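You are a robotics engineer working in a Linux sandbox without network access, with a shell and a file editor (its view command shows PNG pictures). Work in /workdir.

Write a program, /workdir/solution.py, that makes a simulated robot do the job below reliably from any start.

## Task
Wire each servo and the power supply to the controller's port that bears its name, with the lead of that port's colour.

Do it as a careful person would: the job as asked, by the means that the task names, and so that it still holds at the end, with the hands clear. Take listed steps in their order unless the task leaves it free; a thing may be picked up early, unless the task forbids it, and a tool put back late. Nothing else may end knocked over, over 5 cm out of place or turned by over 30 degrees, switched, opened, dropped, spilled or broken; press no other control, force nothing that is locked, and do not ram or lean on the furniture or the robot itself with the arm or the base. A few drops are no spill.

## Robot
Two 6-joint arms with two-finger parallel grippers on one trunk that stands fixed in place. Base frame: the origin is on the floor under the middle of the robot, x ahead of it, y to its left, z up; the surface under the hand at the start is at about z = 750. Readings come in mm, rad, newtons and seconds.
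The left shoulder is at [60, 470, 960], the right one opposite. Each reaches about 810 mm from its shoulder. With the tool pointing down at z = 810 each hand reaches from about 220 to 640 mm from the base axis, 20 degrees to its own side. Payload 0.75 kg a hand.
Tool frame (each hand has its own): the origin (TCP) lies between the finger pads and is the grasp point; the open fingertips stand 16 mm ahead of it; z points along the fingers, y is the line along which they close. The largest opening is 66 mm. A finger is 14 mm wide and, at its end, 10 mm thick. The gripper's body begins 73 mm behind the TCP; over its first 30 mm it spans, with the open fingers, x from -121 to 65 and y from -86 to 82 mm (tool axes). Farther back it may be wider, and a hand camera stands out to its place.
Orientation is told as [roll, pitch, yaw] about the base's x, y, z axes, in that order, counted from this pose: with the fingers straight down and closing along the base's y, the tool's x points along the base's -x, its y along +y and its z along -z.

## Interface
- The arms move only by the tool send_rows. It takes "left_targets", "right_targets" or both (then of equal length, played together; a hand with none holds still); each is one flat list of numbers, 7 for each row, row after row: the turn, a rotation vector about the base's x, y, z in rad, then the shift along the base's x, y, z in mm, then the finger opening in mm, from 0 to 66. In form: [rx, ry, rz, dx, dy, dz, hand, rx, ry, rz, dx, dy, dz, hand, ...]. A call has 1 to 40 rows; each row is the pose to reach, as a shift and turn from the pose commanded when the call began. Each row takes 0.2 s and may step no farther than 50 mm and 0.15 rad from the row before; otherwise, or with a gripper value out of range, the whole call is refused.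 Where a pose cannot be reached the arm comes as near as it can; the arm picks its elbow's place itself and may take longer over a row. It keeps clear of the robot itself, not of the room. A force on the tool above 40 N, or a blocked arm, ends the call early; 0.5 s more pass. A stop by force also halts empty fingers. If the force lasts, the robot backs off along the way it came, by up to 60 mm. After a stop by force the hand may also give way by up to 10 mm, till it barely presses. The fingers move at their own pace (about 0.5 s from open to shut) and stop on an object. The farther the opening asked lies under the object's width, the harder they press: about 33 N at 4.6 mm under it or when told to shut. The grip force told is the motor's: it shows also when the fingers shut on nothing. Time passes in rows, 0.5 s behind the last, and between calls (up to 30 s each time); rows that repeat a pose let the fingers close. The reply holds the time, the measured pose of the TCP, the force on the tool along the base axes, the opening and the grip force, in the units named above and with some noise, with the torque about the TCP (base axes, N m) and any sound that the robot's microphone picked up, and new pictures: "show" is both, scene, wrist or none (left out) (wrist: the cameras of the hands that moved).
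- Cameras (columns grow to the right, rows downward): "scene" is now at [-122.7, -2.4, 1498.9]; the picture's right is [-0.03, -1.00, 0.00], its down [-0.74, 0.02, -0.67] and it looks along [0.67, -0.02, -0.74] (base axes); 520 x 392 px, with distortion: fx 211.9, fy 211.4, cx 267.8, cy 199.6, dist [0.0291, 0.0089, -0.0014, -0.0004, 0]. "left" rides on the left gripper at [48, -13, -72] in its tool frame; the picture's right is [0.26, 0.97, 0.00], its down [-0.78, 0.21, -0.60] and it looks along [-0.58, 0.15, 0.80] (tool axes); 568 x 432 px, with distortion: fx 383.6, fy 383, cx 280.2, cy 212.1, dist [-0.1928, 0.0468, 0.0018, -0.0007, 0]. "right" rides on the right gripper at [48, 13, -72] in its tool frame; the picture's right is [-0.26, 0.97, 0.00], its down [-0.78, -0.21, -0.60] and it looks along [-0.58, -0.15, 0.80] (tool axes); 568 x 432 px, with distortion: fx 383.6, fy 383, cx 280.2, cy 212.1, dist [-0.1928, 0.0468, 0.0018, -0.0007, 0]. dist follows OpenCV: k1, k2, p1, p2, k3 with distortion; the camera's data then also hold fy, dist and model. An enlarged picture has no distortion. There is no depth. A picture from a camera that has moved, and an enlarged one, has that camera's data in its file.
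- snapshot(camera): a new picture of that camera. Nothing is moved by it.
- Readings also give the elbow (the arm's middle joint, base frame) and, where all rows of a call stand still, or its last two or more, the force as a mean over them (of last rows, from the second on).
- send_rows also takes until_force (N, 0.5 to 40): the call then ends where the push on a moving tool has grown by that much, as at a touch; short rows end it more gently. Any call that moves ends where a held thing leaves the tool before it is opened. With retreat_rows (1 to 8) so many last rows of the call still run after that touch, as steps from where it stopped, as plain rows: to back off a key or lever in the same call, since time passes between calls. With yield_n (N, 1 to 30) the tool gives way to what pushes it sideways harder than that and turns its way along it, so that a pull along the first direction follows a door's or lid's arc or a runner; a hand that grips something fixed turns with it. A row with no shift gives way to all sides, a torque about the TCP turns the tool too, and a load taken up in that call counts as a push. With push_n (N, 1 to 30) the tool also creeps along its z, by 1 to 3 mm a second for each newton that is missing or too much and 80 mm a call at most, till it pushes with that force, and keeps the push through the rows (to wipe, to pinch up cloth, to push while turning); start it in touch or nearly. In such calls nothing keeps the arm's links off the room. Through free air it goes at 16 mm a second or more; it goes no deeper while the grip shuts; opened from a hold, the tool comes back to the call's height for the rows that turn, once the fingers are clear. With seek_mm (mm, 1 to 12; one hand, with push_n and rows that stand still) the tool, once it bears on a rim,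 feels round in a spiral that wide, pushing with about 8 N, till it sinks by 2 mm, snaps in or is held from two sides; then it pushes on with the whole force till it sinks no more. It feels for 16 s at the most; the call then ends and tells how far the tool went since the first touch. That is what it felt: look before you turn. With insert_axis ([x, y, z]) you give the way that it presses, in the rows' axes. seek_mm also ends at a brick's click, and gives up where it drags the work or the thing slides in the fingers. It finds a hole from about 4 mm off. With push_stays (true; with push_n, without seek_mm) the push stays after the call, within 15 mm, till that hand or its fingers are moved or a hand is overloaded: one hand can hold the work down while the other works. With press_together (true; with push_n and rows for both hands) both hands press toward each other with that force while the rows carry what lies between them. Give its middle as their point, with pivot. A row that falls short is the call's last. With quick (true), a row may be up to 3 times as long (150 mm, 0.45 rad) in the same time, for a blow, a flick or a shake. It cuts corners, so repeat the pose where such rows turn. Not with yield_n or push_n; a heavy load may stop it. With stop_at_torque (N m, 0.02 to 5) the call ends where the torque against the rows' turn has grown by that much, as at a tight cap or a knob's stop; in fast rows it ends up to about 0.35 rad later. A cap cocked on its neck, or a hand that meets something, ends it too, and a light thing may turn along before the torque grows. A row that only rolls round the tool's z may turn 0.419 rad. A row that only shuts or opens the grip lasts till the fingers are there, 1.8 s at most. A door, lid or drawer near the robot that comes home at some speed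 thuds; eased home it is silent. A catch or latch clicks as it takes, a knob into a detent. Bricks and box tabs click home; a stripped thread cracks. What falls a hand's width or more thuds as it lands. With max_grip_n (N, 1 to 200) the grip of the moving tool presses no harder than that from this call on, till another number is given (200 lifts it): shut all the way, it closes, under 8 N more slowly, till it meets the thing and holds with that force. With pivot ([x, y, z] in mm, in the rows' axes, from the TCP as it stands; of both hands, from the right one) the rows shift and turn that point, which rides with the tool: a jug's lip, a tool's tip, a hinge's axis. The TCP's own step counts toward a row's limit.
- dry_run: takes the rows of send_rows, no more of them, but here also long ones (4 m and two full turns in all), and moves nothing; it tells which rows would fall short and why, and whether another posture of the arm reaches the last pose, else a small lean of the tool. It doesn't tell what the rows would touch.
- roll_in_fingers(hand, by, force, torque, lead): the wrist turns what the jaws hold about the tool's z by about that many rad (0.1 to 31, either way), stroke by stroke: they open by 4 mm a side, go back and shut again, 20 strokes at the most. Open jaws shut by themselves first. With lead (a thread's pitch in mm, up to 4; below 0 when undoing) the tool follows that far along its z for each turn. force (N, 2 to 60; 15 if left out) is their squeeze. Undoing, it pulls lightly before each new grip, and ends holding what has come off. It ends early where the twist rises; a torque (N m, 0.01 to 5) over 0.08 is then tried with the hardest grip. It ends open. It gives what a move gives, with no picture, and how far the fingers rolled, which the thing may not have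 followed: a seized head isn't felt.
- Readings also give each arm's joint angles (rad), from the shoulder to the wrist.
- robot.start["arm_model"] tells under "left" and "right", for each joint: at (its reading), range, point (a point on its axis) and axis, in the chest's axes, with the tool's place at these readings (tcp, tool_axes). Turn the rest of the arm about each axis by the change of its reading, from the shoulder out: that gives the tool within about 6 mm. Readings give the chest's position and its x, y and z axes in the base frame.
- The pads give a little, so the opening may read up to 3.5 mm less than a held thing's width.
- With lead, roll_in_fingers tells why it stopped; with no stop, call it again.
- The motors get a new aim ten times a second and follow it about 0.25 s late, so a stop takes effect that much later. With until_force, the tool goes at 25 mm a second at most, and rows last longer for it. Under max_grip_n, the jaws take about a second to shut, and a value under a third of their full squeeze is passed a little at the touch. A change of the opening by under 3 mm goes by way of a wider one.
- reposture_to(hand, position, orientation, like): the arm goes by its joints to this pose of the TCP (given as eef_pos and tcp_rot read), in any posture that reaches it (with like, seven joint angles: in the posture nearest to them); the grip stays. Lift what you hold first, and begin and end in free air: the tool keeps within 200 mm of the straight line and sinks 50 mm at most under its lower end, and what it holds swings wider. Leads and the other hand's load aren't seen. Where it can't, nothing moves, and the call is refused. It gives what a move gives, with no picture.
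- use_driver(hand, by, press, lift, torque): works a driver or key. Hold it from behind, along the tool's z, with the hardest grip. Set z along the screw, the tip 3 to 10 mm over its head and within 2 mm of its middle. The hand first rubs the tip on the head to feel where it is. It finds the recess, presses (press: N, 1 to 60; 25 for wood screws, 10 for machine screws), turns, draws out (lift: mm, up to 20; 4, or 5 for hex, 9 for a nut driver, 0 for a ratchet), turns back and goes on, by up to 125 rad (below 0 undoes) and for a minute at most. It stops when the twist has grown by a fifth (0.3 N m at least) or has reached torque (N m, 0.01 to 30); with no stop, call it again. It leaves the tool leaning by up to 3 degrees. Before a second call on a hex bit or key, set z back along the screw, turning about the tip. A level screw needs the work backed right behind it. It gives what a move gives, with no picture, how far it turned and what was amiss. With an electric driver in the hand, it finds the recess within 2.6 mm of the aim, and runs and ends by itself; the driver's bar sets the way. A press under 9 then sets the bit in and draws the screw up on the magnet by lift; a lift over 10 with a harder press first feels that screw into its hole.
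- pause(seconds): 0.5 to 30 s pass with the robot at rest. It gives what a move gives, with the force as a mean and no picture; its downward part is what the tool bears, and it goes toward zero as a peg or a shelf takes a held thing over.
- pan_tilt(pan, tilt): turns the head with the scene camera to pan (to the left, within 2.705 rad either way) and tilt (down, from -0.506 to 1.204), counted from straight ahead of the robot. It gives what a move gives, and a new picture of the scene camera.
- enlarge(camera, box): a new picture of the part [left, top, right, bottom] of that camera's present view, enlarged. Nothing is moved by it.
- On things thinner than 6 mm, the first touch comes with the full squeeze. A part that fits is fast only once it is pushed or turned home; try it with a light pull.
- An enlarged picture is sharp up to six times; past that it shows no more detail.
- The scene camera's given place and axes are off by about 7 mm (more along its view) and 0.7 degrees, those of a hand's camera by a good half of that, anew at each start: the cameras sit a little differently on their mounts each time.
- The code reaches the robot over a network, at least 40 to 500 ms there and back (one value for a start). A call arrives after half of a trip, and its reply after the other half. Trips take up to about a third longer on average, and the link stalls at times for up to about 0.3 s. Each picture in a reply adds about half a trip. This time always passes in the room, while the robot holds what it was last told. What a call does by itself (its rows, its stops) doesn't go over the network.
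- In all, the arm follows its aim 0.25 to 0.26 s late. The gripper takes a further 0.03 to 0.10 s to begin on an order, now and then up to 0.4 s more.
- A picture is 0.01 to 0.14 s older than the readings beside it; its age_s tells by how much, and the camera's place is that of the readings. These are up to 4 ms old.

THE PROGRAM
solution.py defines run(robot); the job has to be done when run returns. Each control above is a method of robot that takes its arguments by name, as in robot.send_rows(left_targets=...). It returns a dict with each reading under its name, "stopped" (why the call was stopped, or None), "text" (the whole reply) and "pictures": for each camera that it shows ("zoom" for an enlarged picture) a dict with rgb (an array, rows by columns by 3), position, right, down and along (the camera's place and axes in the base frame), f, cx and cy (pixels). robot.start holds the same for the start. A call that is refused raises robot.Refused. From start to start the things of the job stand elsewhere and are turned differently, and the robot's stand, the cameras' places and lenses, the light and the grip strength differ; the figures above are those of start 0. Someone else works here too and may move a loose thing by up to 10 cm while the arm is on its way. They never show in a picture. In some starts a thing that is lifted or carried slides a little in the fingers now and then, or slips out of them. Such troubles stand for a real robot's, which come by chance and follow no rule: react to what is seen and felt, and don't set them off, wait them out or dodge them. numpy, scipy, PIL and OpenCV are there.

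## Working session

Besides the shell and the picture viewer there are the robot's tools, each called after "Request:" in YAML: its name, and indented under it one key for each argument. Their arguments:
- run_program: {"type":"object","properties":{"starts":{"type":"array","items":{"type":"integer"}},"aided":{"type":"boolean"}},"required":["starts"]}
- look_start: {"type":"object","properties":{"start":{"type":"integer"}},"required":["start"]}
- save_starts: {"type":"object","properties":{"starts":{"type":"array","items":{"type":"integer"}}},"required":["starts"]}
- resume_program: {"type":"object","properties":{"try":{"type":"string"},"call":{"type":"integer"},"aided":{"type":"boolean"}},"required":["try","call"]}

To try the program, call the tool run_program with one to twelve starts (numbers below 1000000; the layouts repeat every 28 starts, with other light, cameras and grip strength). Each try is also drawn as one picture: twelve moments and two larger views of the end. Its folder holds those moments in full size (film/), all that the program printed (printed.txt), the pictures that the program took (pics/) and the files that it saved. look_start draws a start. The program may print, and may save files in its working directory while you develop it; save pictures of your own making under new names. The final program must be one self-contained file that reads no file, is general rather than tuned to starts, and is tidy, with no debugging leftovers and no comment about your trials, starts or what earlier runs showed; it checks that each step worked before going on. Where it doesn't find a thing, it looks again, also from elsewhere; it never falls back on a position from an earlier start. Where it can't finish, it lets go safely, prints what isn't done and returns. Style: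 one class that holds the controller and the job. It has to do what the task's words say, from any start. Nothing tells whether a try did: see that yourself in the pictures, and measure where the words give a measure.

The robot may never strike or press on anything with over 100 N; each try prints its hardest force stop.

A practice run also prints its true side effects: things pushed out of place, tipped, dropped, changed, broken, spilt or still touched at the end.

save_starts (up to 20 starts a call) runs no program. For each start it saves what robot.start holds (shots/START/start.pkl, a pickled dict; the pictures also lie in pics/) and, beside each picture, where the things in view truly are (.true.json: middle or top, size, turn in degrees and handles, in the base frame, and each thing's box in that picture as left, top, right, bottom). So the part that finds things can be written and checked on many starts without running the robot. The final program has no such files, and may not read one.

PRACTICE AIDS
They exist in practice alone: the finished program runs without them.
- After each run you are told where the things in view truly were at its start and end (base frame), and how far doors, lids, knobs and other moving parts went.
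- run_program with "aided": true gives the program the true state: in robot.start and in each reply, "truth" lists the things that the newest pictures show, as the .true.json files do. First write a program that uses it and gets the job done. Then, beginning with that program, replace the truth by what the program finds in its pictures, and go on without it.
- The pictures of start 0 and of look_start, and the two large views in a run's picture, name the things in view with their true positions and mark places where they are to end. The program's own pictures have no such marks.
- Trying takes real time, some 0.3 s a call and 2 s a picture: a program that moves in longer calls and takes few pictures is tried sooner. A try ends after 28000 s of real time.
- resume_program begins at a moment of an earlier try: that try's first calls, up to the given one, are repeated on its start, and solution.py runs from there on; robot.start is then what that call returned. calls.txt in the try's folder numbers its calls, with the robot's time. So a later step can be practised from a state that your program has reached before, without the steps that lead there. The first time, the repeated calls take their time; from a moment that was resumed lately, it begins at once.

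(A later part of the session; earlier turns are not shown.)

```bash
        show("pinch", self.look(hand))  # dev
        if not 0.8 < self.width(hand) < 4.5:
            raise Trouble(f"the fingers did not shut on the {step.plug.colour} cable alone")
        self.go(hand, drawn_back(tool, 10), 5)
        self.go(hand, shifted(tool, step.way + 9 * Z), 6)
        self.go(hand, shifted(tool, step.way + 3 * Z), 3)
        self.let_go(hand)

    # Planning.

    def in_the_way(self, plug, own_cable=True):
        """The points of the leads, less a plug itself and, if so asked, the low part of its own cable."""
        own = self.leads[plug.colour]
        own = own[(np.linalg.norm(own[:, :2] - plug.pose[:2, 3], axis=1) > (36 if own_cable else 190))
                  | (own[:, 2] > plug.pose[2, 3] + 22)]
        return np.vstack([own] + [self.leads[colour] for colour in HUES if colour != plug.colour])

    def cheapest(self, steps, points, sockets):
        """The step that costs least once reach, room, crowding and earlier failures are counted."""
        steps, checked, boxes = sorted(steps, key=lambda step: -step.cost), [], obstacles(sockets)
        while steps or checked:
            checked.sort(key=lambda step: -step.cost)
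            if checked and (not steps or checked[-1].cost <= steps[-1].cost):
                step = checked.pop()
                tool = tool_for(step.place, step.grip)
                if self.can_pass(step.hand, [drawn_back(tool, 110), shifted(tool, (-3, 0, -3))]):
                    return step
                checked = [other for other in checked if other.hand != step.hand
                           or np.abs(twist_between(tool, tool_for(other.place, other.grip)) / spread(4, 6)).max() > 1]
                continue
            step = steps.pop()
            tool = tool_for(step.place, step.grip)
            effort = self.strain(step.hand, tool, drawn_back(tool, HOVER))
            room = clearance(tool, step.grip.opening, boxes) if effort < 1 else 0
            if room > 3 and (overhang := self.overhang(tool, step.grip.opening)) < 15:
                step.cost += effort + max(0, 8 - room) / 6 + max(0, overhang + 10) / 8 + crowding(tool, step.grip, points)
                step.cost += sum(1.0 + 2.0 * (old.grip is step.grip) for old in self.tried
                                 if old.action == step.action and np.linalg.norm(old.place[:3, 3] - step.place[:3, 3]) < 15)
                checked.append(step)
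        return None

    def overhang(self, tool, opening):
        """How far the low parts of the hand reach toward the robot's own base."""
        points = carry(self.rail @ tool, hand_points(round(opening)))
        return BASE_FRONT - points[points[:, 2] < BASE_TOP, 0].min(initial=1000)

    def insertions(self, socket, sockets):
        """The hands and grips with which a plug can be put into a socket, each with its cost."""
        boxes, costs = obstacles(sockets), {}
        for hand, grip in product(HANDS, grips(PLUG_PITCHES)):
            key = hand, grip.settled.tobytes()
            if key not in costs:
                home = socket_pose(socket) @ grip.settled
                effort, room = self.strain(hand, home), clearance(home, 28, boxes)
                costs[key] = effort + max(0, 6 - room) / 6 if effort < 1 and room > 3 else None
            if costs[key] is not None:
                yield hand, grip, costs[key] + grip.cost

    def resting_place(self, hand, plug):
        """Where and how to lay a held plug down so that it can be connected from there."""
        held = self.arms[hand].held
        points = self.in_the_way(Record(colour=held.colour, pose=self.tried[-1].plug.pose), own_cable=False)
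        spots = grid(np.arange(-180.0, -65, 15), plug[1, 3] + np.arange(-140, 141, 20)).reshape(-1, 3)
        costs = exposure(spots, points) + np.linalg.norm(spots - plug[:3, 3], axis=1) / 200 + np.abs(spots[:, 1] - held.socket.y) / 400
        for socket in self.sockets_of(held.colour, taken=True):
            costs += np.maximum(0, np.linalg.norm(spots - (-60, socket.y, 0), axis=1) - 0.8 * CABLE_LENGTH) / 10
        grip, roll = Record(pose=inverse(held.pose), floor=1.5, opening=30), roll_in_fingers(held.pose)
        leans = [0.0] if held.socket.round else [flat - roll for flat in (-np.pi, 0, np.pi) if abs(flat - roll) < 1.9]
        turns = sum(old.plug.colour == held.colour for old in self.tried)
        steps = []
        for lean, swing in product(leans, np.radians(np.arange(-90, 91, 30))):
            yaw = (heading(plug) + swing + np.pi) % (2 * np.pi) - np.pi
            lie = rolled(pose(turn(yaw * Z), (BODY[1] + 0.5) * Z), roll + np.clip(lean, -MOST_LEAN, MOST_LEAN))
            extra = abs(swing) / 2 + max(0, abs(yaw) - 1) + 1.5 * (len(leans) > 1 and (lean > 0) == turns % 2)
            steps += [Record(action=None, hand=hand, grip=grip, place=shifted(lie, spot), cost=cost + extra)
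                      for spot, cost in zip(spots, costs)]
        return self.cheapest(steps, points, self.sockets)

    def drag_for(self, plug, cost):
        """The best piece of a plug's cable to pinch, and the way to draw it."""
        points, steps = self.in_the_way(plug, own_cable=False), []
        for k, piece in enumerate(cable_pieces(plug.pose, self.leads[plug.colour], 16)):
            ways, costs = pulls(plug.pose, piece, points)
            for socket in self.sockets_of(plug.colour, taken=True):
                costs += np.maximum(0, np.linalg.norm(piece[:3, 3] + ways - (-60, socket.y, 0), axis=1) + 10 * k - 0.8 * CABLE_LENGTH) / 10
            steps += [Record(action=self.drag_cable, hand=hand, grip=grip, place=piece, ways=ways, costs=costs,
                             cost=cost + grip.cost + abs(k - 1) / 8 + costs.min()) for hand, grip in product(HANDS, pinches())]
        step = self.cheapest(steps, points, self.sockets)
        end = step and self.cheapest([Record(action=None, hand=step.hand, grip=step.grip, place=shifted(step.place, way + 9 * Z),
                                             cost=cost, way=way) for way, cost in zip(step.ways, step.costs)], points, self.sockets)
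        if end:
            step.way, step.cost = end.way, step.cost + (end.cost - step.costs.min()) / 2
            return step
        return None

    def step_for(self, plug):
        """Connect a plug if it can be gripped well; else move it, or else drag it by its cable."""
        sockets = [Record(**{**vars(other), "taken": other.taken and other is not plug.socket}) for other in self.sockets]
        tilt = np.linalg.norm(twist_between(upright(plug.pose, 0), upright(plug.pose))[:3])
        places = [(upright(plug.pose, share), 5 * tilt * (1 - share)) for share in ((1, 0.5, 0) if tilt else (0,))]
        points, steps = self.in_the_way(plug), []
        if plug.seen and (plug.socket.round or not on_its_side(plug.pose)):
            action = self.reseat if plug.socket.taken else self.connect
            steps.append(self.cheapest([Record(action=action, hand=hand, grip=grip, place=place, cost=cost + extra)
                                        for hand, grip, cost in self.insertions(plug.socket, sockets) for place, extra in places],
                                       points, sockets))
        detour = 3 + sum(old.plug.colour == plug.colour and old.action != self.connect for old in self.tried)
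        if not plug.socket.taken and all(not step or step.cost > detour for step in steps):
            if plug.seen:
                steps.append(self.cheapest([Record(action=self.move_plug, hand=hand, grip=grip, place=place, cost=detour + grip.cost + extra)
                                            for hand, grip, (place, extra) in product(HANDS, grips(MOVE_PITCHES), places)], points, sockets))
            if all(not step or step.cost > detour + 1 for step in steps):
                steps.append(self.drag_for(plug, detour))
        best = min(filter(None, steps), key=lambda step: step.cost, default=None)
        if best:
            best.plug, best.failed = plug, False
            log("   option", best.action.__name__, plug.colour, plug.pose[:2, 3], best.hand, best.grip.par, best.cost)  # dev
        return best

    def next_step(self):
        for socket in self.sockets:
            tries = sum(old.action == self.reseat and old.plug.socket is socket for old in self.tried)
            if socket.taken and socket.short > (2.5 if self.loose else 1.0) and tries < 3:
                plug = Record(colour=socket.colour, pose=socket_pose(socket, socket.short), seen=True, socket=socket)
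                if step := self.step_for(plug):
                    return step
        for plug in self.loose:
            free = self.sockets_of(plug.colour, taken=False)
            mates = [other for other in self.loose if other.colour == plug.colour and other is not plug]
            plug.socket = free[-1] if mates and mates[0].pose[1, 3] < plug.pose[1, 3] else free[0]
        best = None
        for later, plug in sorted(zip(outlook(self.loose, self.sockets, self.leads), self.loose), key=lambda pair: pair[0]):
            later += sum(old.failed and old.plug.colour == plug.colour for old in self.tried) / 2
            if (not best or later < best.rank) and (step := self.step_for(plug)):
                step.rank = later + 0.15 * max(0, step.cost - 3)
                best = step if not best or step.rank < best.rank else best
        return best

    # The job.

    def take_step(self, step):
        """Look at the place of a step from close by, plan it again with what is seen there, and do it."""
        self.tried.append(step)
        self.hover(step)
        for _ in range(2):
            view = self.look(step.hand)
            self.raise_leads(view)
            show_cloud("cloud", view, self.leads)  # dev
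            if not self.see_plug(view, step.plug) and step.action != self.drag_cable:
                raise Trouble(f"the {step.plug.colour} plug is not where it was")
            self.tried.pop()
            better = self.step_for(step.plug)
            self.tried.append(better or step)
            if not better:
                raise Trouble(f"the {step.plug.colour} plug cannot be reached")
            change = twist_between(*(tool_for(either.place, either.grip) for either in (step, better)))
            if better.hand != step.hand:
                self.park(step.hand)
            settled, step = better.hand == step.hand and np.abs(change / spread(20, 20)).max() < 1, better
            self.hover(step)
            if settled:
                break
        log("DO", step.action.__name__, step.hand, step.plug.colour, step.place[:3, 3], "->", step.plug.socket.y, step.grip.par, step.cost, getattr(step, "way", ""))  # dev
        step.action(step)

    def recover(self, hand):
        """Put down what a hand holds, and get it clear."""
        try:
            if self.arms[hand].held and not self.arms[hand].held.socket.taken:
                tool = self.tool(hand)
                self.go(hand, shifted(tool, (min(0, -60 - tool[0, 3]), 0, 0)), 12)
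                self.lay_down(hand)
                return
        except (Trouble, self.robot.Refused) as trouble:
            log("TROUBLE in recover", trouble)  # dev
            print(trouble)
        self.let_go(hand)

    def work(self):
        for hand in HANDS:
            self.park(hand)
        self.find_rail()
        for hand in HANDS:
            self.calibrate(hand)
            self.park(hand)
        self.survey()
        while len(self.tried) < MOST_STEPS and (step := self.next_step()):
            log("STEP", step.action.__name__, step.hand, step.plug.colour, step.place[:3, 3], "->", step.plug.socket.y, step.grip.par, step.cost, getattr(step, "way", ""), "t", self.reply["clock"])  # dev
            try:
                self.take_step(step)
            except (Trouble, self.robot.Refused) as trouble:
                log("TROUBLE", trouble)  # dev
                print(f"{trouble}; looking again")
                self.tried[-1].failed = True
                self.recover(self.tried[-1].hand)
            self.park(self.tried[-1].hand)
            self.survey()

    def run(self):
        try:
            self.work()
        except (Trouble, self.robot.Refused) as trouble:
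            print(trouble)
            for hand in HANDS:
                self.park(hand)
        undone = [f"the {socket.colour} lead at its {'port' if socket.port else 'device'}"
                  for socket in self.sockets if not socket.taken or socket.short > 2.5]
        print("Not done: " + (", ".join(undone) or "all of the wiring") if undone or not self.sockets else "All leads are plugged in.")
        print("steps", len(self.tried), "failed", sum(s.failed for s in self.tried), "short:", [s.short and round(float(s.short), 1) for s in self.sockets])  # dev


def run(robot):
    robot = Recorder(robot)  # dev
    Wiring(robot).run()
EOF
python3 - <<'EOF'
s=open('/workdir/dev/p4_job.py').read()
a=s.index("            self.go(hand, drawn_back(hover, (SAFE_Z - hover[2, 3]) / 2) + pose")
b=s.index("\n",a)
s=s[:a]+"            self.go(hand, shifted(hover, (SAFE_Z - hover[2, 3]) * Z), 20)"+s[b:]
open('/workdir/dev/p4_job.py','w').write(s)
s=open('/workdir/dev/devlog.py').read()
s+='''
def show_cloud(tag,view,leads):
    from types import SimpleNamespace as R
    from p1_geometry import project
    rgb=view.rgb.copy()
    for P in leads.values():
        for u,z in zip(project(view,P),P[:,2]): cv2.circle(rgb,(int(u[0]),int(u[1])),1,(0,0,0) if z<6 else (255,255,255) if z<20 else (255,0,255),-1)
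    show(tag,R(rgb=rgb))
'''
open('/workdir/dev/devlog.py','w').write(s)
s=open('/workdir/tools/build.py').read()
s=s.replace("log, show, Recorder","log, show, show_cloud, Recorder")
open('/workdir/tools/build.py','w').write(s)
s=open('/workdir/tools/sum.py').read()
s=s.replace("        elif 'TROUBLE' in l:","""        elif '] DO ' in l:
            m=re.match(r'(\\[\\d+\\]) DO (\\w+) (\\w+) (\\w+) \\[(.*?)\\] -> (\\S+) (\\(.*?\\)) (\\S+) *(\\[.*\\])?',l)
            new=f"{m[2][:4]} {m[3][0].upper()}"; par=m[7].replace(' ','').replace(',False','').replace('True','hi')
            if new not in cur or par not in cur: cur+=f" => {new} {par} {float(m[8]):.1f}{m[9] or ''}"
        elif 'lay down' in l: cur+=' lay'+re.sub(r' +',' ',l[l.index('at [')+3:l.index(' tool')])
        elif 'plug hidden' in l: cur+=' HIDDEN '+l.split()[3]
        elif 'TROUBLE' in l:""").replace("open(d+'printed.txt').read().strip()[-300:]","' '.join(open(d+'printed.txt').read().strip().split('\\n')[-2:])[-300:]")
open('/workdir/tools/sum.py','w').write(s)
EOF
cat > tools/replay.py <<'EOF'
"""Helpers that rebuild a Wiring object at a survey of a recorded run."""
from common import *
import devlog
devlog.S['quiet']=True
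LOG=[]
def _log(*a): LOG.append(' '.join(str(round(float(x),2) if isinstance(x,(float,np.floating)) else x) for x in a))
devlog.log=_log; devlog.show=lambda *a,**k:None; devlog.show_cloud=lambda *a,**k:None
from p4_job import *
class Tape:
    Refused=Exception
    def __init__(s,C): s.C=C; s.start=C[0][2]; s.i=0
    def nxt(s,kind):
        s.i+=1
        while s.C[s.i][0]!=kind: s.i+=1
        return s.C[s.i][2]
    def pan_tilt(s,**k): return s.nxt('pan_tilt')
    def enlarge(s,**k):
        if s.C[s.i+1:s.i+2] and s.C[s.i+1][0]=='enlarge': return s.nxt('enlarge')
        return s.C[s.i][2]
    def dry_run(s,**k): return dict(text='')
def load(run):
    C=calls(run); t=Tape(C); w=Wiring(t); w.find_rail()
    S=[i for i in range(t.i+1,len(C)) if C[i][0]=='enlarge' and C[i-1][0]!='enlarge']
    return C,t,w,S
def survey_at(C,t,w,i):
    t.i=i-1; w.reply=[c[2] for c in C[:i] if 'left_eef_pos' in c[2]][-1]; LOG.clear(); w.survey()
EOF
cat > tools/t15.py <<'EOF'
from replay import *
np.set_printoptions(precision=0,suppress=True)
for run in sys.argv[1:]:
    C,t,w,S=load(run)
    for i in S:
        t0=time.time(); survey_at(C,t,w,i); t1=time.time()
        odd=[l for l in LOG if 'plug' in l and ('hidden' in l or float(l.split()[-1])<.8 or float(l.split()[-2])<2.6 or abs(float(l.split('[')[2].split()[0]))>20)]
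        miss=8-len(w.loose)-sum(s.taken for s in w.sockets)
        if odd or miss: print(run,i,'missing',miss,'%.1fs'%(t1-t0),*[o.replace('  ',' ') for o in odd])
EOF
cd tools; python3 t15.py 012 014_start1 014_start2 014_start3 014_start4 2>&1 | cut -c1-260
```

```text
012 44 missing 0 7.4s  plug yellow [-134. 268.  6.] [92. 0. 50.] 2.99 0.79
012 112 missing 0 6.9s  plug yellow [-134. 269.  6.] [92. -0. 50.] 2.99 0.82
012 167 missing 0 7.1s  plug yellow [-134. 270.  6.] [92. 0. 51.] 2.99 0.82
012 231 missing 0 7.3s  plug yellow [-134. 270.  6.] [91. 0. 51.] 2.99 0.79
012 456 missing 0 7.2s  plug red [-20. 184.  6.] [89. 0. 46.] 2.91 1.0
012 512 missing 0 7.2s  plug red [-25. 181.  6.] [89. 0. 44.] 3.15 1.0
012 562 missing 0 7.1s  plug red [-25. 181.  6.] [89. 0. 44.] 3.15 1.0
012 613 missing 0 6.9s  plug red [-25. 181.  6.] [90. 0. 44.] 2.73 0.89
012 636 missing 0 8.2s  plug blue [-61. 298.  6.] [ 1. 2. 17.] 2.83 0.79  plug blue [ 16. -62.  6.] [ 1.  0. 169.] 2.55 0.88
014_start1 90 missing 0 6.6s  plug yellow [-100. -177.  6.] [ 91. -1. -57.] 3.03 0.83
014_start1 140 missing 0 6.9s  plug blue [ -24. -297.  6.] [ -1.  0. -41.] 2.52 0.81
014_start1 386 missing 0 7.0s  plug blue [ -91. -222.  6.] [ -0.  1. -68.] 3.03 0.72
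014_start1 410 missing 0 7.9s  plug yellow [ -53. -231.  6.] [ 90.  0. -13.] 3.1 0.76  plug blue [-140. -187.  7.] [ 87.  0. -53.] 2.94 0.85
014_start1 444 missing 0 7.2s  plug yellow [ -50. -234.  7.] [ 89. -0. -13.] 3.06 0.75
014_start1 477 missing 0 7.4s  plug yellow [ -50. -234.  7.] [ 89. -0. -14.] 3.06 0.75
014_start1 494 missing 0 7.5s  plug yellow [ -50. -234.  7.] [ 89. -0. -14.] 3.06 0.74
014_start2 85 missing 0 6.6s  plug yellow [ -90. -226.  6.] [ 1.  1. -36.] 3.15 0.73
014_start2 182 missing 0 6.4s  plug red [-52. 348.  6.] [89. 0. 99.] 2.99 0.97
014_start2 229 missing 0 6.3s  plug red [-52. 348.  6.] [89. 0. 99.] 2.99 0.97
014_start2 273 missing 0 6.4s  plug red [-52. 348.  6.] [88. 0. 99.] 2.99 0.97
014_start2 319 missing 0 7.1s  plug red [-51. 351.  6.] [89. -0. 94.] 2.96 0.97
014_start2 363 missing 0 7.4s  plug red [-51. 351.  6.] [89. -0. 94.] 2.96 0.97
014_start2 380 missing 0 7.7s  plug red [-51. 351.  6.] [89. -0. 94.] 2.96 0.97
014_start2 399 missing 0 6.8s  plug red [-51. 351.  6.] [89. -0. 94.] 2.96 0.97
014_start2 414 missing 0 7.5s  plug red [-51. 351.  6.] [89. -0. 94.] 2.95 0.97
014_start2 433 missing 0 8.0s  plug red [-51. 351.  6.] [89. -0. 94.] 2.96 0.97
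014_start2 452 missing 0 8.3s  plug red [-51. 351.  6.] [89. -0. 94.] 2.96 0.97
014_start2 467 missing 0 9.1s  plug red [-51. 351.  6.] [89. -0. 94.] 2.96 0.97
014_start2 486 missing 0 10.1s  plug red [-51. 351.  6.] [89. -0. 94.] 2.96 0.97
014_start3 261 missing 0 6.6s  plug red [-62. 357.  6.] [89. -0. 96.] 3.13 1.0
014_start3 280 missing 0 6.4s  plug red [-62. 357.  6.] [89. -0. 96.] 3.14 1.0
014_start3 299 missing 0 7.3s  plug red [-62. 357.  6.] [89. -0. 96.] 3.13 1.0
014_start3 329 missing 0 7.2s  plug red [-62. 357.  6.] [89. -0. 96.] 3.13 1.0
014_start3 378 missing 0 6.2s  plug red [-62. 357.  6.] [89. -0. 96.] 3.13 1.0
014_start3 510 missing 0 6.2s  plug blue [-16. 162.  7.] [88. -1. 39.] 3.0 0.8
014_start3 560 missing 0 7.8s  plug hidden blue [-28. 18. 14.] [ 0.  0. -90.] 42
014_start4 133 missing 0 6.1s  plug yellow [-102. -147.  7.] [ 89.  0. -67.] 2.81 0.86
014_start4 186 missing 0 6.2s  plug yellow [-103. -151.  6.] [ 89.  0. -48.] 2.59 0.71
014_start4 235 missing 0 6.2s  plug yellow [-104. -151.  6.] [ 89.  0. -47.] 2.66 0.99
014_start4 282 missing 0 6.4s  plug yellow [-104. -151.  6.] [ 89.  0. -48.] 2.71 0.99
014_start4 330 missing 0 6.3s  plug yellow [-104. -151.  6.] [ 89. -0. -49.] 2.71 0.99
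014_start4 375 missing 0 6.4s  plug yellow [-104. -152.  6.] [ 89.  0. -48.] 2.74 0.92
014_start4 427 missing 0 6.4s  plug yellow [-104. -152.  7.] [ 90. -0. -49.] 2.74 0.96
```

```bash
cd /workdir && ls && wc -l dev/*.py && cat dev/p1_geometry.py
```

```text
dev
dev_v1
pics
runs
shots
solution.py
start0
tools
view
   32 dev/base.py
   38 dev/devlog.py
  379 dev/p1_geometry.py
  191 dev/p2_scene.py
  232 dev/p3_arm.py
  652 dev/p4_job.py
 1524 total
"""Wire the servos and the power supply to the controller's ports of the same names.

All lengths are in mm and all poses are 4 x 4 matrices. The work is done in the rail's frame: its
origin is on the table under the middle of the controller's front, x points into the sockets, y to
the left and z up. A plug's frame is in the middle of its body, with x toward its nose.
"""
from functools import cache
from itertools import permutations, product
from types import SimpleNamespace as Record

import cv2
import numpy as np
from scipy.linalg import block_diag
from scipy.ndimage import gaussian_filter1d, maximum_filter1d
from scipy.spatial import ConvexHull
from scipy.spatial.transform import Rotation

HANDS = {"left": 1, "right": -1}
HUES = {"red": 358.0, "yellow": 47.0, "green": 135.0, "blue": 222.0}
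X, Y, Z = np.eye(3)
TOOL_DOWN = np.diag([-1.0, 1.0, -1.0])
TABLE_Z = 750.0

# The parts.
PORT_PITCH = 42.0
PORT_LABEL, DEVICE_LABEL, LABEL_HEIGHT = 39.25, 46.25, 15.35
SOCKET_Z, LABEL_Z, TOP_Z, HORN_Z = 46.2, 70.4, 84.3, 98.0
TOP_LABEL_X, PLATE_X, PLATE_Z, HORN_X, RAIL_DEPTH = 10.7, -7.0, 9.0, 18.0, 75.0
SLOT_RIM, ROUND_RIM, ROUND_HOLE = (5.43, 3.32), 3.55, 3.2
BODY, BODY_ROUNDING = np.array([15.0, 8.0, 6.5]), 2.3
NOSE, SLEEVE, CABLE_LENGTH, CABLE_THICKNESS, DROOP_LENGTH = 8.5, 10.0, 425.0, 4.5, 165.0
SEATED_X = -14.6

# The arm, and the hand in the tool's frame.
ARM_LENGTH, WRIST_LENGTH = 606.0, 199.8
CAMERA_MOUNT = np.array([48.2, -12.7, -72.6])
TIP_Z, TIP_HALF_WIDTH = 16.0, 4.84

# The work space.
TABLE_XS, TABLE_YS = np.arange(-320.0, 70), np.arange(-500.0, 540)
CARRY_Z, SAFE_Z, HOVER = 78.0, 145.0, 58.0
BASE_FRONT, BASE_TOP = 170.0, 840.0
PLUG_PITCHES, MOVE_PITCHES, MOST_LEAN = (13, 18, 23, 28, 33), (-12, 0, 12, 24, 34), np.radians(48)
TOUCH_FORCE, MOST_STEPS = 8.0, 36


def unit(v):
    return v / np.linalg.norm(v, axis=-1, keepdims=True)


def turn(vector):
    return Rotation.from_rotvec(vector).as_matrix()


def pose(rotation=None, position=(0, 0, 0)):
    result = np.eye(4)
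    result[:3, :3] = np.eye(3) if rotation is None else rotation
    result[:3, 3] = position
    return result


def inverse(frame):
    return pose(frame[:3, :3].T, -frame[:3, :3].T @ frame[:3, 3])


def carry(frame, points):
    """Points given in a frame, as seen from outside it."""
    return np.asarray(points) @ frame[:3, :3].T + frame[:3, 3]


def shifted(frame, shift):
    return pose(frame[:3, :3], frame[:3, 3] + shift)


def nudged(frame, twist):
    """A frame turned about its origin by twist[:3] and shifted by twist[3:], in outer axes."""
    return pose(turn(twist[:3]) @ frame[:3, :3], frame[:3, 3] + twist[3:])


def twist_between(start, end):
    rotation = Rotation.from_matrix(end[:3, :3] @ start[:3, :3].T).as_rotvec()
    return np.r_[rotation, end[:3, 3] - start[:3, 3]]


def heading(frame):
    return np.arctan2(frame[1, 0], frame[0, 0])


def roll_of(frame):
    return np.arctan2(frame[2, 1], frame[2, 2])


def rolled(frame, angle):
    return frame @ pose(turn(angle * X))


def spread(degrees, millimetres):
    """Standard deviations of a twist."""
    return np.r_[np.radians(np.broadcast_to(degrees, 3)), np.broadcast_to(millimetres, 3)]


def easing(count):
    """A column of shares of a move that comes to rest very gently, as the joints then stop in the same place."""
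    time = np.arange(1, count + 1)[:, None] / count
    return 1 - (1 - time) ** 3 * (1 + 3 * time)


def box_corners(low, high):
    return np.array(list(product(*zip(low, high))), float)


def hidden(eye, points, solids):
    """Which points lie behind one of the convex solids, each given by its corners."""
    result = np.zeros(len(points), bool)
    for corners in solids:
        planes = ConvexHull(corners).equations
        outside = planes[:, :3] @ eye + planes[:, 3]
        rate = (points - eye) @ planes[:, :3].T
        crossing = -outside / np.where(np.abs(rate) < 1e-9, 1e-9, rate)
        enter = np.where(rate < 0, crossing, 0).max(1)
        leave = np.where(rate >= 0, crossing, 1).min(1)
        result |= enter < leave
    return result


def finger_solids(opening, margin=0.0):
    """The corners of both fingers in the tool's frame."""
    corners = []
    for z, front, back, inner, outer in ((TIP_Z, -TIP_HALF_WIDTH, TIP_HALF_WIDTH, 0, 2.6),
                                         (-42, -26, 26, 5.5, 30), (-58, -32, 26, 7, 31)):
        corners += product((front - margin, back + margin),
                           (opening / 2 + inner - margin, opening / 2 + outer + margin), [z + margin])
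    return [np.array(corners) * [1, side, 1] for side in (1, -1)]


@cache
def hand_points(opening):
    """Points on the outline of the fingers, their slide and the camera, in the tool's frame."""
    solids = finger_solids(opening) + [box_corners((-34, -86, -103), (30, 86, -73)),
                                       box_corners((33, -28, -90), (66, 28, -60)),
                                       box_corners((-124, -25, -150), (-70, 25, -100))]
    share = np.linspace(0, 1, 9)[:, None, None, None]
    return np.unique(np.concatenate([(s[:, None] * share + s[None] * (1 - share)).reshape(-1, 3)
                                     for s in solids]).round(1), axis=0)


# Pictures. A view holds a white-balanced picture, its lens and the camera's pose.

def make_view(picture):
    rgb = picture["rgb"].astype(np.float32)
    sample = rgb[::3, ::3].reshape(-1, 3)
    sample = sample[(sample.max(1) < 250) & (sample.min(1) > 35) & (sample.min(1) > 0.55 * sample.max(1))]
    if len(sample) > 50:
        rgb = np.minimum(rgb / np.median(sample / sample.mean(1, keepdims=True), axis=0), 255)
        rgb[picture["rgb"].min(2) > 235] = 255
    axes = Rotation.from_matrix(np.array([picture["right"], picture["down"], picture["along"]]).T)
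    return Record(rgb=rgb.astype(np.float32), pose=pose(axes.as_matrix(), picture["position"]),
                  focal=np.array([picture["f"], picture.get("fy", picture["f"])]),
                  centre=np.array([picture["cx"], picture["cy"]]),
                  dist=np.array(picture.get("dist", np.zeros(5)), float))


def seen_from(view, camera):
    return Record(**{**vars(view), "pose": camera})


def project(view, points):
    """Pixels of points; those behind the camera or far to its side come out as -1000."""
    local = (np.asarray(points) - view.pose[:3, 3]) @ view.pose[:3, :3]
    depth = np.maximum(local[..., 2], 1e-3)
    x, y = local[..., 0] / depth, local[..., 1] / depth
    k1, k2, p1, p2, k3 = view.dist
    r2 = x * x + y * y
    radial = 1 + r2 * (k1 + r2 * (k2 + r2 * k3))
    bent = np.stack([x * radial + 2 * p1 * x * y + p2 * (r2 + 2 * x * x),
                     y * radial + p1 * (r2 + 2 * y * y) + 2 * p2 * x * y], -1)
    return np.where((r2 < 3)[..., None], bent * view.focal + view.centre, -1000.0)


def in_picture(view, pixels, border=0):
    size = np.array(view.rgb.shape[1::-1]) - 1
    return ((pixels >= border) & (pixels <= size - border)).all(-1)


def sample(image, pixels, smooth=cv2.INTER_LINEAR):
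    """Values of an image at a two-dimensional array of pixels."""
    return cv2.remap(image, pixels.astype(np.float32), None, smooth, borderMode=cv2.BORDER_REPLICATE)


def mosaic(views, points):
    """The colours at a grid of points, each from the view that has it most in its middle."""
    result = np.zeros(points.shape, np.float32)
    best = np.full(points.shape[:2], 1.0)
    for view in views:
        pixels = project(view, points)
        off_middle = np.abs(pixels / (np.array(view.rgb.shape[1::-1]) - 1) * 2 - 1).max(-1)
        better = off_middle < best
        result[better], best[better] = sample(view.rgb, pixels, cv2.INTER_CUBIC)[better], off_middle[better]
    return np.clip(result, 0, 255)


def grid(first, second, axes=(X, Y), origin=(0, 0, 0)):
    return np.asarray(origin) + first[:, None, None] * axes[0] + second[None, :, None] * axes[1]


def colour_masks(rgb):
    hue, saturation, value = cv2.split(cv2.cvtColor(rgb, cv2.COLOR_RGB2HSV))
    vivid = (saturation > 0.33) & (saturation * value > 32)
    return {name: vivid & (np.abs((hue - middle + 180) % 360 - 180) < (23 if middle % 358 < 90 else 35))
            for name, middle in HUES.items()}


def tint(colour):
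    """Weights of the three channels that respond to a colour and not to grey."""
    rgb = cv2.cvtColor(np.float32([[[HUES[colour], 1, 1]]]), cv2.COLOR_HSV2RGB)[0, 0]
    return unit(rgb - rgb.mean())


GREY = np.ones(3) / np.sqrt(3)


# Outlines. A row holds a point of an edge, its direction, the way to its brighter side, the
# weights of the channels in which it is brighter, and 1 if it is a thin bright line instead.

def edge(start, end, inward, weights, spacing=2.0, line=0):
    start, end = np.asarray(start, float), np.asarray(end, float)
    count = max(3, int(np.linalg.norm(end - start) / spacing))
    points = start + np.linspace(0.1, 0.9, count)[:, None] * (end - start)
    return np.c_[points, np.tile(np.r_[unit(end - start), inward, weights, line], (count, 1))]


def rectangle(middle, half_u, half_v, weights, spacing=2.0, line=0):
    return np.vstack([edge(middle + u - v, middle + u + v, -unit(u), weights, spacing, line)
                      for u, v in ((half_u, half_v), (-half_u, half_v), (half_v, half_u), (-half_v, half_u))])


def socket_outline(socket):
    middle = np.array([0, socket.y, SOCKET_Z])
    if not socket.round:
        return rectangle(middle, SLOT_RIM[0] * Y, SLOT_RIM[1] * Z, GREY, 0.8, not socket.pale)
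    angles = np.linspace(0, 2 * np.pi, 28, endpoint=False)[:, None]
    outward = np.cos(angles) * Y + np.sin(angles) * Z
    radius = ROUND_HOLE if socket.pale else ROUND_RIM
    return np.c_[middle + radius * outward, np.cross(X, outward), outward,
                 np.tile(np.r_[GREY, not socket.pale], (len(angles), 1))]


def label_outline(socket, with_top=True):
    half_width = (PORT_LABEL if socket.port else DEVICE_LABEL) / 2 * Y
    weights = tint(socket.colour) if socket.port else GREY
    front = rectangle(np.array([0, socket.y, LABEL_Z]), half_width, LABEL_HEIGHT / 2 * Z, weights)
    top = rectangle(np.array([TOP_LABEL_X, socket.y, TOP_Z]), half_width, LABEL_HEIGHT / 2 * X, weights)
    return np.vstack([front, top]) if with_top else front


def finger_outline(opening):
    rows = []
    for side in (1, -1):
        mirror, gap = np.array([1, side, 1]), opening / 2 * Y
        for start, end, inward, spacing in (
                ((TIP_HALF_WIDTH, 0.08, TIP_Z), (-TIP_HALF_WIDTH, 0.08, TIP_Z), Y, 0.8),
                ((-TIP_HALF_WIDTH, 0.08, TIP_Z), (-17.68, 3.65, -20), Y, 2.5),
                ((TIP_HALF_WIDTH, 2.55, TIP_Z), (10.42, 13.22, -10), unit(-X - 0.3 * Y), 2.0)):
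            rows.append(edge((start + gap) * mirror, (end + gap) * mirror, inward * mirror, -GREY, spacing))
    return np.vstack(rows)


def plug_outline(eye, colour):
    """The contour of a plug's body as seen from a point of its own frame."""
    core, rows = BODY - BODY_ROUNDING, []
    for along, (a, b) in enumerate(((1, 2), (0, 2), (0, 1))):
        for sign_a, sign_b in product((1, -1), repeat=2):
            if (sign_a * eye[a] > BODY[a]) != (sign_b * eye[b] > BODY[b]):
                middle, half = np.zeros(3), np.eye(3)[along] * core[along]
                middle[[a, b]] = sign_a * core[a], sign_b * core[b]
                outward = unit(np.cross(half, middle - eye))
                outward *= np.sign(outward @ middle)
                middle += BODY_ROUNDING * outward
                rows.append(edge(middle - half, middle + half, -outward, tint(colour), 1.0))
    rows = np.vstack(rows)
    sleeve = box_corners((-BODY[0] - SLEEVE - 20, -4.5, -4.5), (-BODY[0], 4.5, 4.5))
    return rows[~hidden(eye, rows[:, :3], [sleeve])]


def contrast(view, outline, frames, width):
    """How well an outline, at each of the frames, parts the bright from the dark."""
    points = outline[:, :3] + np.array([width, -width])[:, None, None] * outline[:, 6:9]
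    pixels = project(view, np.einsum("fij,spj->sfpi", frames[:, :3, :3], points) + frames[:, None, :3, 3])
    steps = ((sample(view.rgb, pixels[0]) - sample(view.rgb, pixels[1])) * outline[:, 9:12]).sum(-1)
    return (np.clip(steps, -45, 45) * in_picture(view, pixels).all(0)).mean(1)


def search(view, outline, frame, sigma, width):
    """The pose near a frame at which an outline fits best, by sampling ever more narrowly."""
    outline = outline[outline[:, 12] == 0]
    outline = outline[::1 + len(outline) // 250]
    random, mean, covariance = np.random.default_rng(0), np.zeros(6), np.eye(6)
    pivot = carry(frame, outline[:, :3].mean(0))
    for shrink in np.linspace(1, 0.4, 9):
        draws = random.multivariate_normal(mean, covariance, 1200)
        frames = np.tile(np.eye(4), (len(draws), 1, 1))
        turns = turn(draws[:, :3] * sigma[:3])
        frames[:, :3, :3] = turns @ frame[:3, :3]
        frames[:, :3, 3] = turns @ (frame[:3, 3] - pivot) + pivot + draws[:, 3:] * sigma[3:]
        scores = contrast(view, outline, frames, width * shrink) - 0.08 * (draws ** 2).sum(1)
        order = np.argsort(-scores)[:30]
        mean, covariance = draws[order].mean(0), 1.3 * np.cov(draws[order].T) + 1e-3 * np.eye(6)
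    return frames[order[0]]


def measure_edges(view, outline, frame, reach):
    """Where the picture has an outline's edges, looking up to reach mm to either side of them."""
    points = carry(frame, outline[:, :3])
    pixels = project(view, points)
    along = project(view, points + 0.1 * outline[:, 3:6] @ frame[:3, :3].T) - pixels
    along /= np.linalg.norm(along, axis=1, keepdims=True) + 1e-9
    normal = along[:, ::-1] * [-1, 1]
    scale = 10 * ((project(view, points + 0.1 * outline[:, 6:9] @ frame[:3, :3].T) - pixels) * normal).sum(1)
    normal, scale = normal * np.sign(scale)[:, None], np.abs(scale)
    line = outline[:, 12] > 0
    usable = in_picture(view, pixels, 4) & (scale > np.where(line, 1.0, 0.4))
    if not usable.any():
        return None
    pixel_scale = np.median(scale[usable])
    blur = max(0.7, 0.15 * pixel_scale)
    span = max(2.0, reach * pixel_scale)
    offsets = np.arange(-span - 4 * blur, span + 4 * blur, blur / 3)
    strip = pixels[:, None] + offsets[None, :, None] * normal[:, None]
    colours = sum(sample(view.rgb, strip + k * blur * along[:, None], cv2.INTER_CUBIC) for k in (-1.5, 0, 1.5))
    profile = (colours * outline[:, None, 9:12]).sum(-1) / 3
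    response = np.where(line[:, None], -50 * gaussian_filter1d(profile, 5, order=2, truncate=7),
                        7.5 * gaussian_filter1d(profile, 3, order=1))
    peaks = (response == maximum_filter1d(response, 5)) & (np.abs(offsets) <= span)
    rows = np.arange(len(outline))
    ranked = peaks * response * np.exp(-(offsets / span) ** 2)
    at = np.clip(ranked.argmax(1), 1, len(offsets) - 2)
    before, peak, after = (response[rows, at + k] for k in (-1, 0, 1))
    offset = offsets[at] + blur / 6 * (before - after) / np.minimum(before - 2 * peak + after, -1e-6)
    found = usable & peaks[rows, at] & (peak > 9)
    return Record(points=outline[found, :3], pixels=(pixels + offset[:, None] * normal)[found],
                  normal=normal[found], scale=pixel_scale, usable=usable.sum())


def fit(views, outline_of, frame, sigma, reach, guess=None):
    """Refine a thing's pose on its edges; outline_of(view, pose) gives those that can be seen.

    The pose is expected within sigma of the frame. The result holds the pose, the information
    that the pictures give on it, and the number and share of the edge points that agree with it.
    """
    prior, current = np.diag(sigma ** -2.0), frame if guess is None else guess
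    result = Record(pose=current, information=np.zeros((6, 6)), count=0, share=0.0)
    probes = np.diag(spread(0.01, 0.01))
    for reach in reach * np.array([1, 0.8, 0.55, 0.35, 0.25, 0.25]):
        seen = [(view, outline_of(view, current)) for view in views]
        seen = [(view, measure_edges(view, outline, current, max(reach, 0.6))) for view, outline in seen if len(outline)]
        seen = [(view, edges) for view, edges in seen if edges and len(edges.points)]
        if not seen:
            return result

        def misses(trial):
            return np.concatenate([((project(view, carry(trial, edges.points)) - edges.pixels) * edges.normal).sum(1)
                                   for view, edges in seen])

        scale = np.concatenate([np.full(len(edges.points), edges.scale) for _, edges in seen])
        noise = np.maximum(0.5, 0.15 * scale)
        tolerance = np.maximum(noise, 0.3 * reach * scale)
        miss = misses(current)
        slopes = np.array([(misses(nudged(current, probe)) - miss) / probe.sum() for probe in probes]).T
        offset, step = twist_between(frame, current), np.zeros(6)
        for _ in range(8):
            agreement = 1 / (1 + ((miss + slopes @ step) / tolerance) ** 2) ** 2
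            weights = agreement / (2 * noise) ** 2
            information = slopes.T @ (slopes * weights[:, None])
            step = -np.linalg.solve(information + prior, slopes.T @ (weights * miss) + prior @ offset)
        current = nudged(current, step)
        count = int((np.abs(miss + slopes @ step) < 2 * noise).sum())
        result = Record(pose=current, information=information, count=count,
                        share=count / sum(edges.usable for _, edges in seen))
    return result
```

```bash
cd /workdir && cat dev/p2_scene.py
```

```text
from p1_geometry import *  # dev
from devlog import log, show  # dev


# Finding the parts in pictures.

def find_controller(views):
    """The rail's pose in the base frame and the controller's ports, by their two rows of coloured labels."""
    step, best = 1.5, (0.35, None, None)
    xs, ys = np.arange(280, 740, step), np.arange(-450, 450, step)
    places = (np.arange(len(HUES)) - 1.5) * PORT_PITCH
    for yaw in np.radians(np.arange(-24, 25, 4)):
        table = pose(turn(yaw * Z), TABLE_Z * Z)
        rows = [colour_masks(mosaic(views, carry(table, grid(xs, ys, origin=origin))))
                for origin in ((TOP_LABEL_X, 0, TOP_Z), (0, 0, LABEL_Z))]
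        cover = {colour: cv2.blur(sum(np.float32(row[colour]) for row in rows) / 2, (27, 9)) for colour in HUES}
        for order in permutations(HUES):
            score = sum(np.roll(cover[colour], -round(y / step), 1) for colour, y in zip(order, places)) / len(HUES)
            i, j = np.unravel_index(score.argmax(), score.shape)
            if score[i, j] > best[0]:
                best = score[i, j], table @ pose(None, (xs[i], ys[j], 0)), order
    if best[1] is None:
        return None, []
    return best[1], [Record(y=y, colour=colour, port=True, round=False, pale=False, taken=False)
                     for colour, y in zip(best[2], places)]


def find_devices(views, ports):
    """For each port the socket of the device that bears its name, by matching the lettering of the labels."""
    step = 0.4
    ys, origin = np.arange(-480, 480, step), np.array([TOP_LABEL_X, 0, TOP_Z])
    band = mosaic(views, grid(np.arange(-12, 12, step), ys, origin=origin)).mean(-1)
    across, along = np.arange(-6.6, 6.7, step), np.arange(-22, 22.1, step)
    ys = ys[len(along) // 2:len(ys) - len(along) // 2]
    matches = []
    for port in ports:
        likeness = []
        for tall, wide in product((1.0, 1.08, 1.16), (1.12, 1.18)):
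            label = mosaic(views, grid(across / tall, along / wide, origin=origin + port.y * Y))
            paper = np.median(label[[1, 2, -3, -2]].reshape(-1, 3), axis=0)
            ink = np.linalg.norm(label - paper, axis=-1).astype(np.float32)
            likeness.append(cv2.matchTemplate(-band, ink, cv2.TM_CCOEFF_NORMED).max(0))
        matches.append(np.max(likeness, 0) * (np.abs(ys) > 2.6 * PORT_PITCH))
    matches, devices = np.array(matches), []
    for _ in ports:
        name, at = np.unravel_index(matches.argmax(), matches.shape)
        if matches[name, at] < 0.55:
            return []
        face = mosaic(views, grid(np.arange(-18.0, 18), np.arange(22.0, 56), (Y, Z), ys[at] * Y))
        devices.append(Record(y=ys[at], colour=ports[name].colour, port=False, round=False, pale=False,
                              taken=False, shade=np.median(face)))
        matches[name], matches[:, np.abs(ys - ys[at]) < DEVICE_LABEL] = 0, 0
    supply = max(devices, key=lambda device: device.shade)
    supply.pale = True
    for socket in devices + ports:
        socket.round = socket.colour == supply.colour
    return devices


def rail_outline(sockets, solids=(), origin=(0, 0, 0)):
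    """A function for fit that gives the edges of sockets and labels that the solids leave in sight."""
    def outline_of(view, frame):
        eye = carry(inverse(frame), view.pose[:3, 3]) + origin
        rows = [label_outline(socket, eye[2] - TOP_Z > 0.29 * (TOP_LABEL_X - eye[0])) for socket in sockets]
        rows = np.vstack(rows + [socket_outline(socket) for socket in sockets if not socket.taken])
        rows[:, :3] -= origin
        points = carry(frame, rows[:, :3])
        return rows[in_picture(view, project(view, points)) & ~hidden(view.pose[:3, 3], points, solids)]
    return outline_of


def body_outline(colour, solids=()):
    """A function for fit that gives a plug's contour, less what is behind the solids."""
    def outline_of(view, frame):
        rows = plug_outline(carry(inverse(frame), view.pose[:3, 3]), colour)
        return rows[~hidden(view.pose[:3, 3], carry(frame, rows[:, :3]), solids)]
    return outline_of


def best_view(views, point):
    return min(views, key=lambda view: np.abs(project(view, point) / view.rgb.shape[1::-1] - 0.5).max())


def socket_pose(socket, short=0.0):
    """The pose of a plug that is so far short of being home."""
    return pose(None, (SEATED_X - short, socket.y, SOCKET_Z))


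def track(view, outline_of, frame, sigma, reach):
    """Search for a thing near a frame, then fit its pose."""
    outline = outline_of(view, frame)
    guess = search(view, outline, frame, sigma, 1.4 * reach) if (outline[:, 12] == 0).sum() > 20 else frame
    return fit([view], outline_of, frame, sigma, reach, guess)


def track_plug(view, colour, frame, sigma, rolls, solids=()):
    """Fit a plug near a frame, rolling it by each of these degrees until it fits well."""
    best = None
    for roll in np.radians(rolls):
        found = track(view, body_outline(colour, solids), rolled(frame, roll), sigma, 1.5)
        found.share *= found.count > 20
        if best is None or found.share > best.share + 0.05:
            best = found
        if best.share > 0.9:
            break
    return best


def shortfall(view, socket):
    """How far a plug in a socket is short of being home; None for an empty socket."""
    points = carry(socket_pose(socket), grid(np.linspace(-13, 7, 9), np.linspace(-4, 4, 5), origin=BODY[2] * Z))
    if colour_masks(sample(view.rgb, project(view, points)))[socket.colour].mean() < 0.7:
        return None
    found = track_plug(view, socket.colour, socket_pose(socket, 1.0), spread(1.5, (3, 1, 0.2)),
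                       (0, 90, 30, -30, 60, -60) if socket.round else (0,))
    log("  home", socket.colour, socket.y, found.pose[:3, 3] - socket_pose(socket)[:3, 3], found.count, round(found.share, 2))  # dev
    return SEATED_X - found.pose[0, 3] if found.share > 0.5 else None


def find_plugs(views, colour, xs, ys):
    """What may be plugs of a colour within a part of the table, the likeliest first; xs and ys step by 1 mm."""
    mask = np.float32(colour_masks(mosaic(views, grid(xs, ys, origin=BODY[2] * Z)))[colour])
    density, plugs = cv2.GaussianBlur(mask, None, 5) * (cv2.blur(mask, (45, 45)) < 0.7), []
    while density.max() > 0.5 and len(plugs) < 12:
        i, j = np.unravel_index(density.argmax(), density.shape)
        middle = np.array([xs[i], ys[j], BODY[2]])
        plugs.append(orient_plug(best_view(views, middle), colour, middle))
        cv2.circle(density, (int(j), int(i)), 26, 0, -1)
    return sorted(plugs, key=lambda plug: -plug.score)


def orient_plug(view, colour, middle):
    """Turn a plug about a place till its body, its dark sleeve and its pale nose match the picture."""
    offsets = np.array([pose(None, offset) for offset in product((-8, -4, 0, 4, 8), (-3, 0, 3), [0])])
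    frames = np.concatenate([pose(turn(yaw * Z), middle) @ offsets for yaw in np.radians(np.arange(0, 360, 7.5))])

    def colours(*ranges):
        points = np.einsum("fij,pj->fpi", frames[:, :3, :3], np.array(list(product(*ranges)))) + frames[:, None, :3, 3]
        return sample(view.rgb, project(view, points))

    def coloured(*ranges, covered=0.0):
        return sum(mask.mean(1) * (1 if name == colour else covered) for name, mask in colour_masks(colours(*ranges)).items())

    body = coloured(np.linspace(-13, 13, 7), (-5.5, 0, 5.5), (-4, 5), covered=0.6)
    beside = coloured(np.linspace(-12, 12, 7), (-15, 15), [0])
    sleeve, nose = (colours(side * np.linspace(19, 23, 5), (-1, 0, 1), [1]).max(-1).mean(1) for side in (-1, 1))
    cable = coloured(np.linspace(-36, -28, 4), (-2, 0, 2), [-1]) - coloured(np.linspace(20, 30, 4), (-2, 0, 2), [0])
    score = 2 * body - beside + 0.5 * cable + np.minimum(0.7, (nose - sleeve) / np.median(view.rgb[::4, ::4].max(-1)))
    return Record(colour=colour, pose=frames[score.argmax()], score=score.max(), view=view)


def find_leads(views):
    """For each colour the points of the table that its lead hides from the head."""
    points = grid(TABLE_XS[::2], TABLE_YS[::2], origin=CABLE_THICKNESS / 2 * Z)
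    return {colour: points[mask] for colour, mask in colour_masks(mosaic(views, points)).items()}


def raise_lead(eye, flat, colour, sockets, second=None):
    """Points on a lead. Their height comes from a second view, or else from how a cable droops from a socket."""
    heights = np.arange(CABLE_THICKNESS / 2, 62, 2.5)
    rays = eye + (flat - eye)[:, None] * ((heights - eye[2]) / (heights[0] - eye[2]))[:, None]
    ends = np.array([(SEATED_X - BODY[0] - SLEEVE, s.y) for s in sockets if s.colour == colour and s.taken]).reshape(-1, 2)
    share = np.linalg.norm(rays[:, :, None, :2] - ends, axis=-1).min(-1, initial=DROOP_LENGTH) / DROOP_LENGTH
    cost = np.abs(heights - SOCKET_Z * (1 - share ** 2 * (3 - 2 * share))) / 40
    if second and len(flat):
        pixels, mask = project(second, rays), colour_masks(second.rgb)[colour]
        off = sample(cv2.distanceTransform(np.uint8(~mask), cv2.DIST_L2, 3), pixels)
        unseen = ~in_picture(second, pixels) | hidden(second.pose[:3, 3], rays.reshape(-1, 3), second.fingers).reshape(off.shape)
        near = np.exp(-((flat[:, None] - flat) ** 2).sum(-1) / 10 ** 2)
        cost += near @ np.where(unseen, 0.6, np.minimum(off / 12, 1.2)) / near.sum(1, keepdims=True)
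    points = rays[np.arange(len(rays)), cost.argmin(1)]
    return points[points[:, 0] < 30]


def cable_pieces(plug, points, count):
    """Poses along the cable that leaves a plug's pose, about 10 mm apart and heading toward the plug."""
    place, bearing, pieces = carry(plug, (-BODY[0] - SLEEVE, 0, 0)), heading(plug) + np.pi, []
    for _ in range(count):
        turns = np.radians(np.arange(-45, 46, 5))
        ways = np.c_[np.cos(bearing + turns), np.sin(bearing + turns)]
        probes = place[:2] + ways[:, None] * np.array([6, 10, 14, 20, 26])[:, None]
        nearness = np.exp(-((probes[:, :, None] - points[:, :2]) ** 2).sum(-1) / 10).sum(-1) @ (1, 1, 1, 0.4, 0.3)
        best = (nearness * np.cos(turns)).argmax()
        if nearness[best] < 0.3:
            break
        bearing, place = bearing + turns[best], np.r_[probes[best, 1], place[2]]
        near = points[np.linalg.norm(points[:, :2] - place[:2], axis=1) < 4]
        if len(near):
            place = near.mean(0)
            pieces.append(pose(turn((bearing + np.pi) * Z), place))
    return pieces
```

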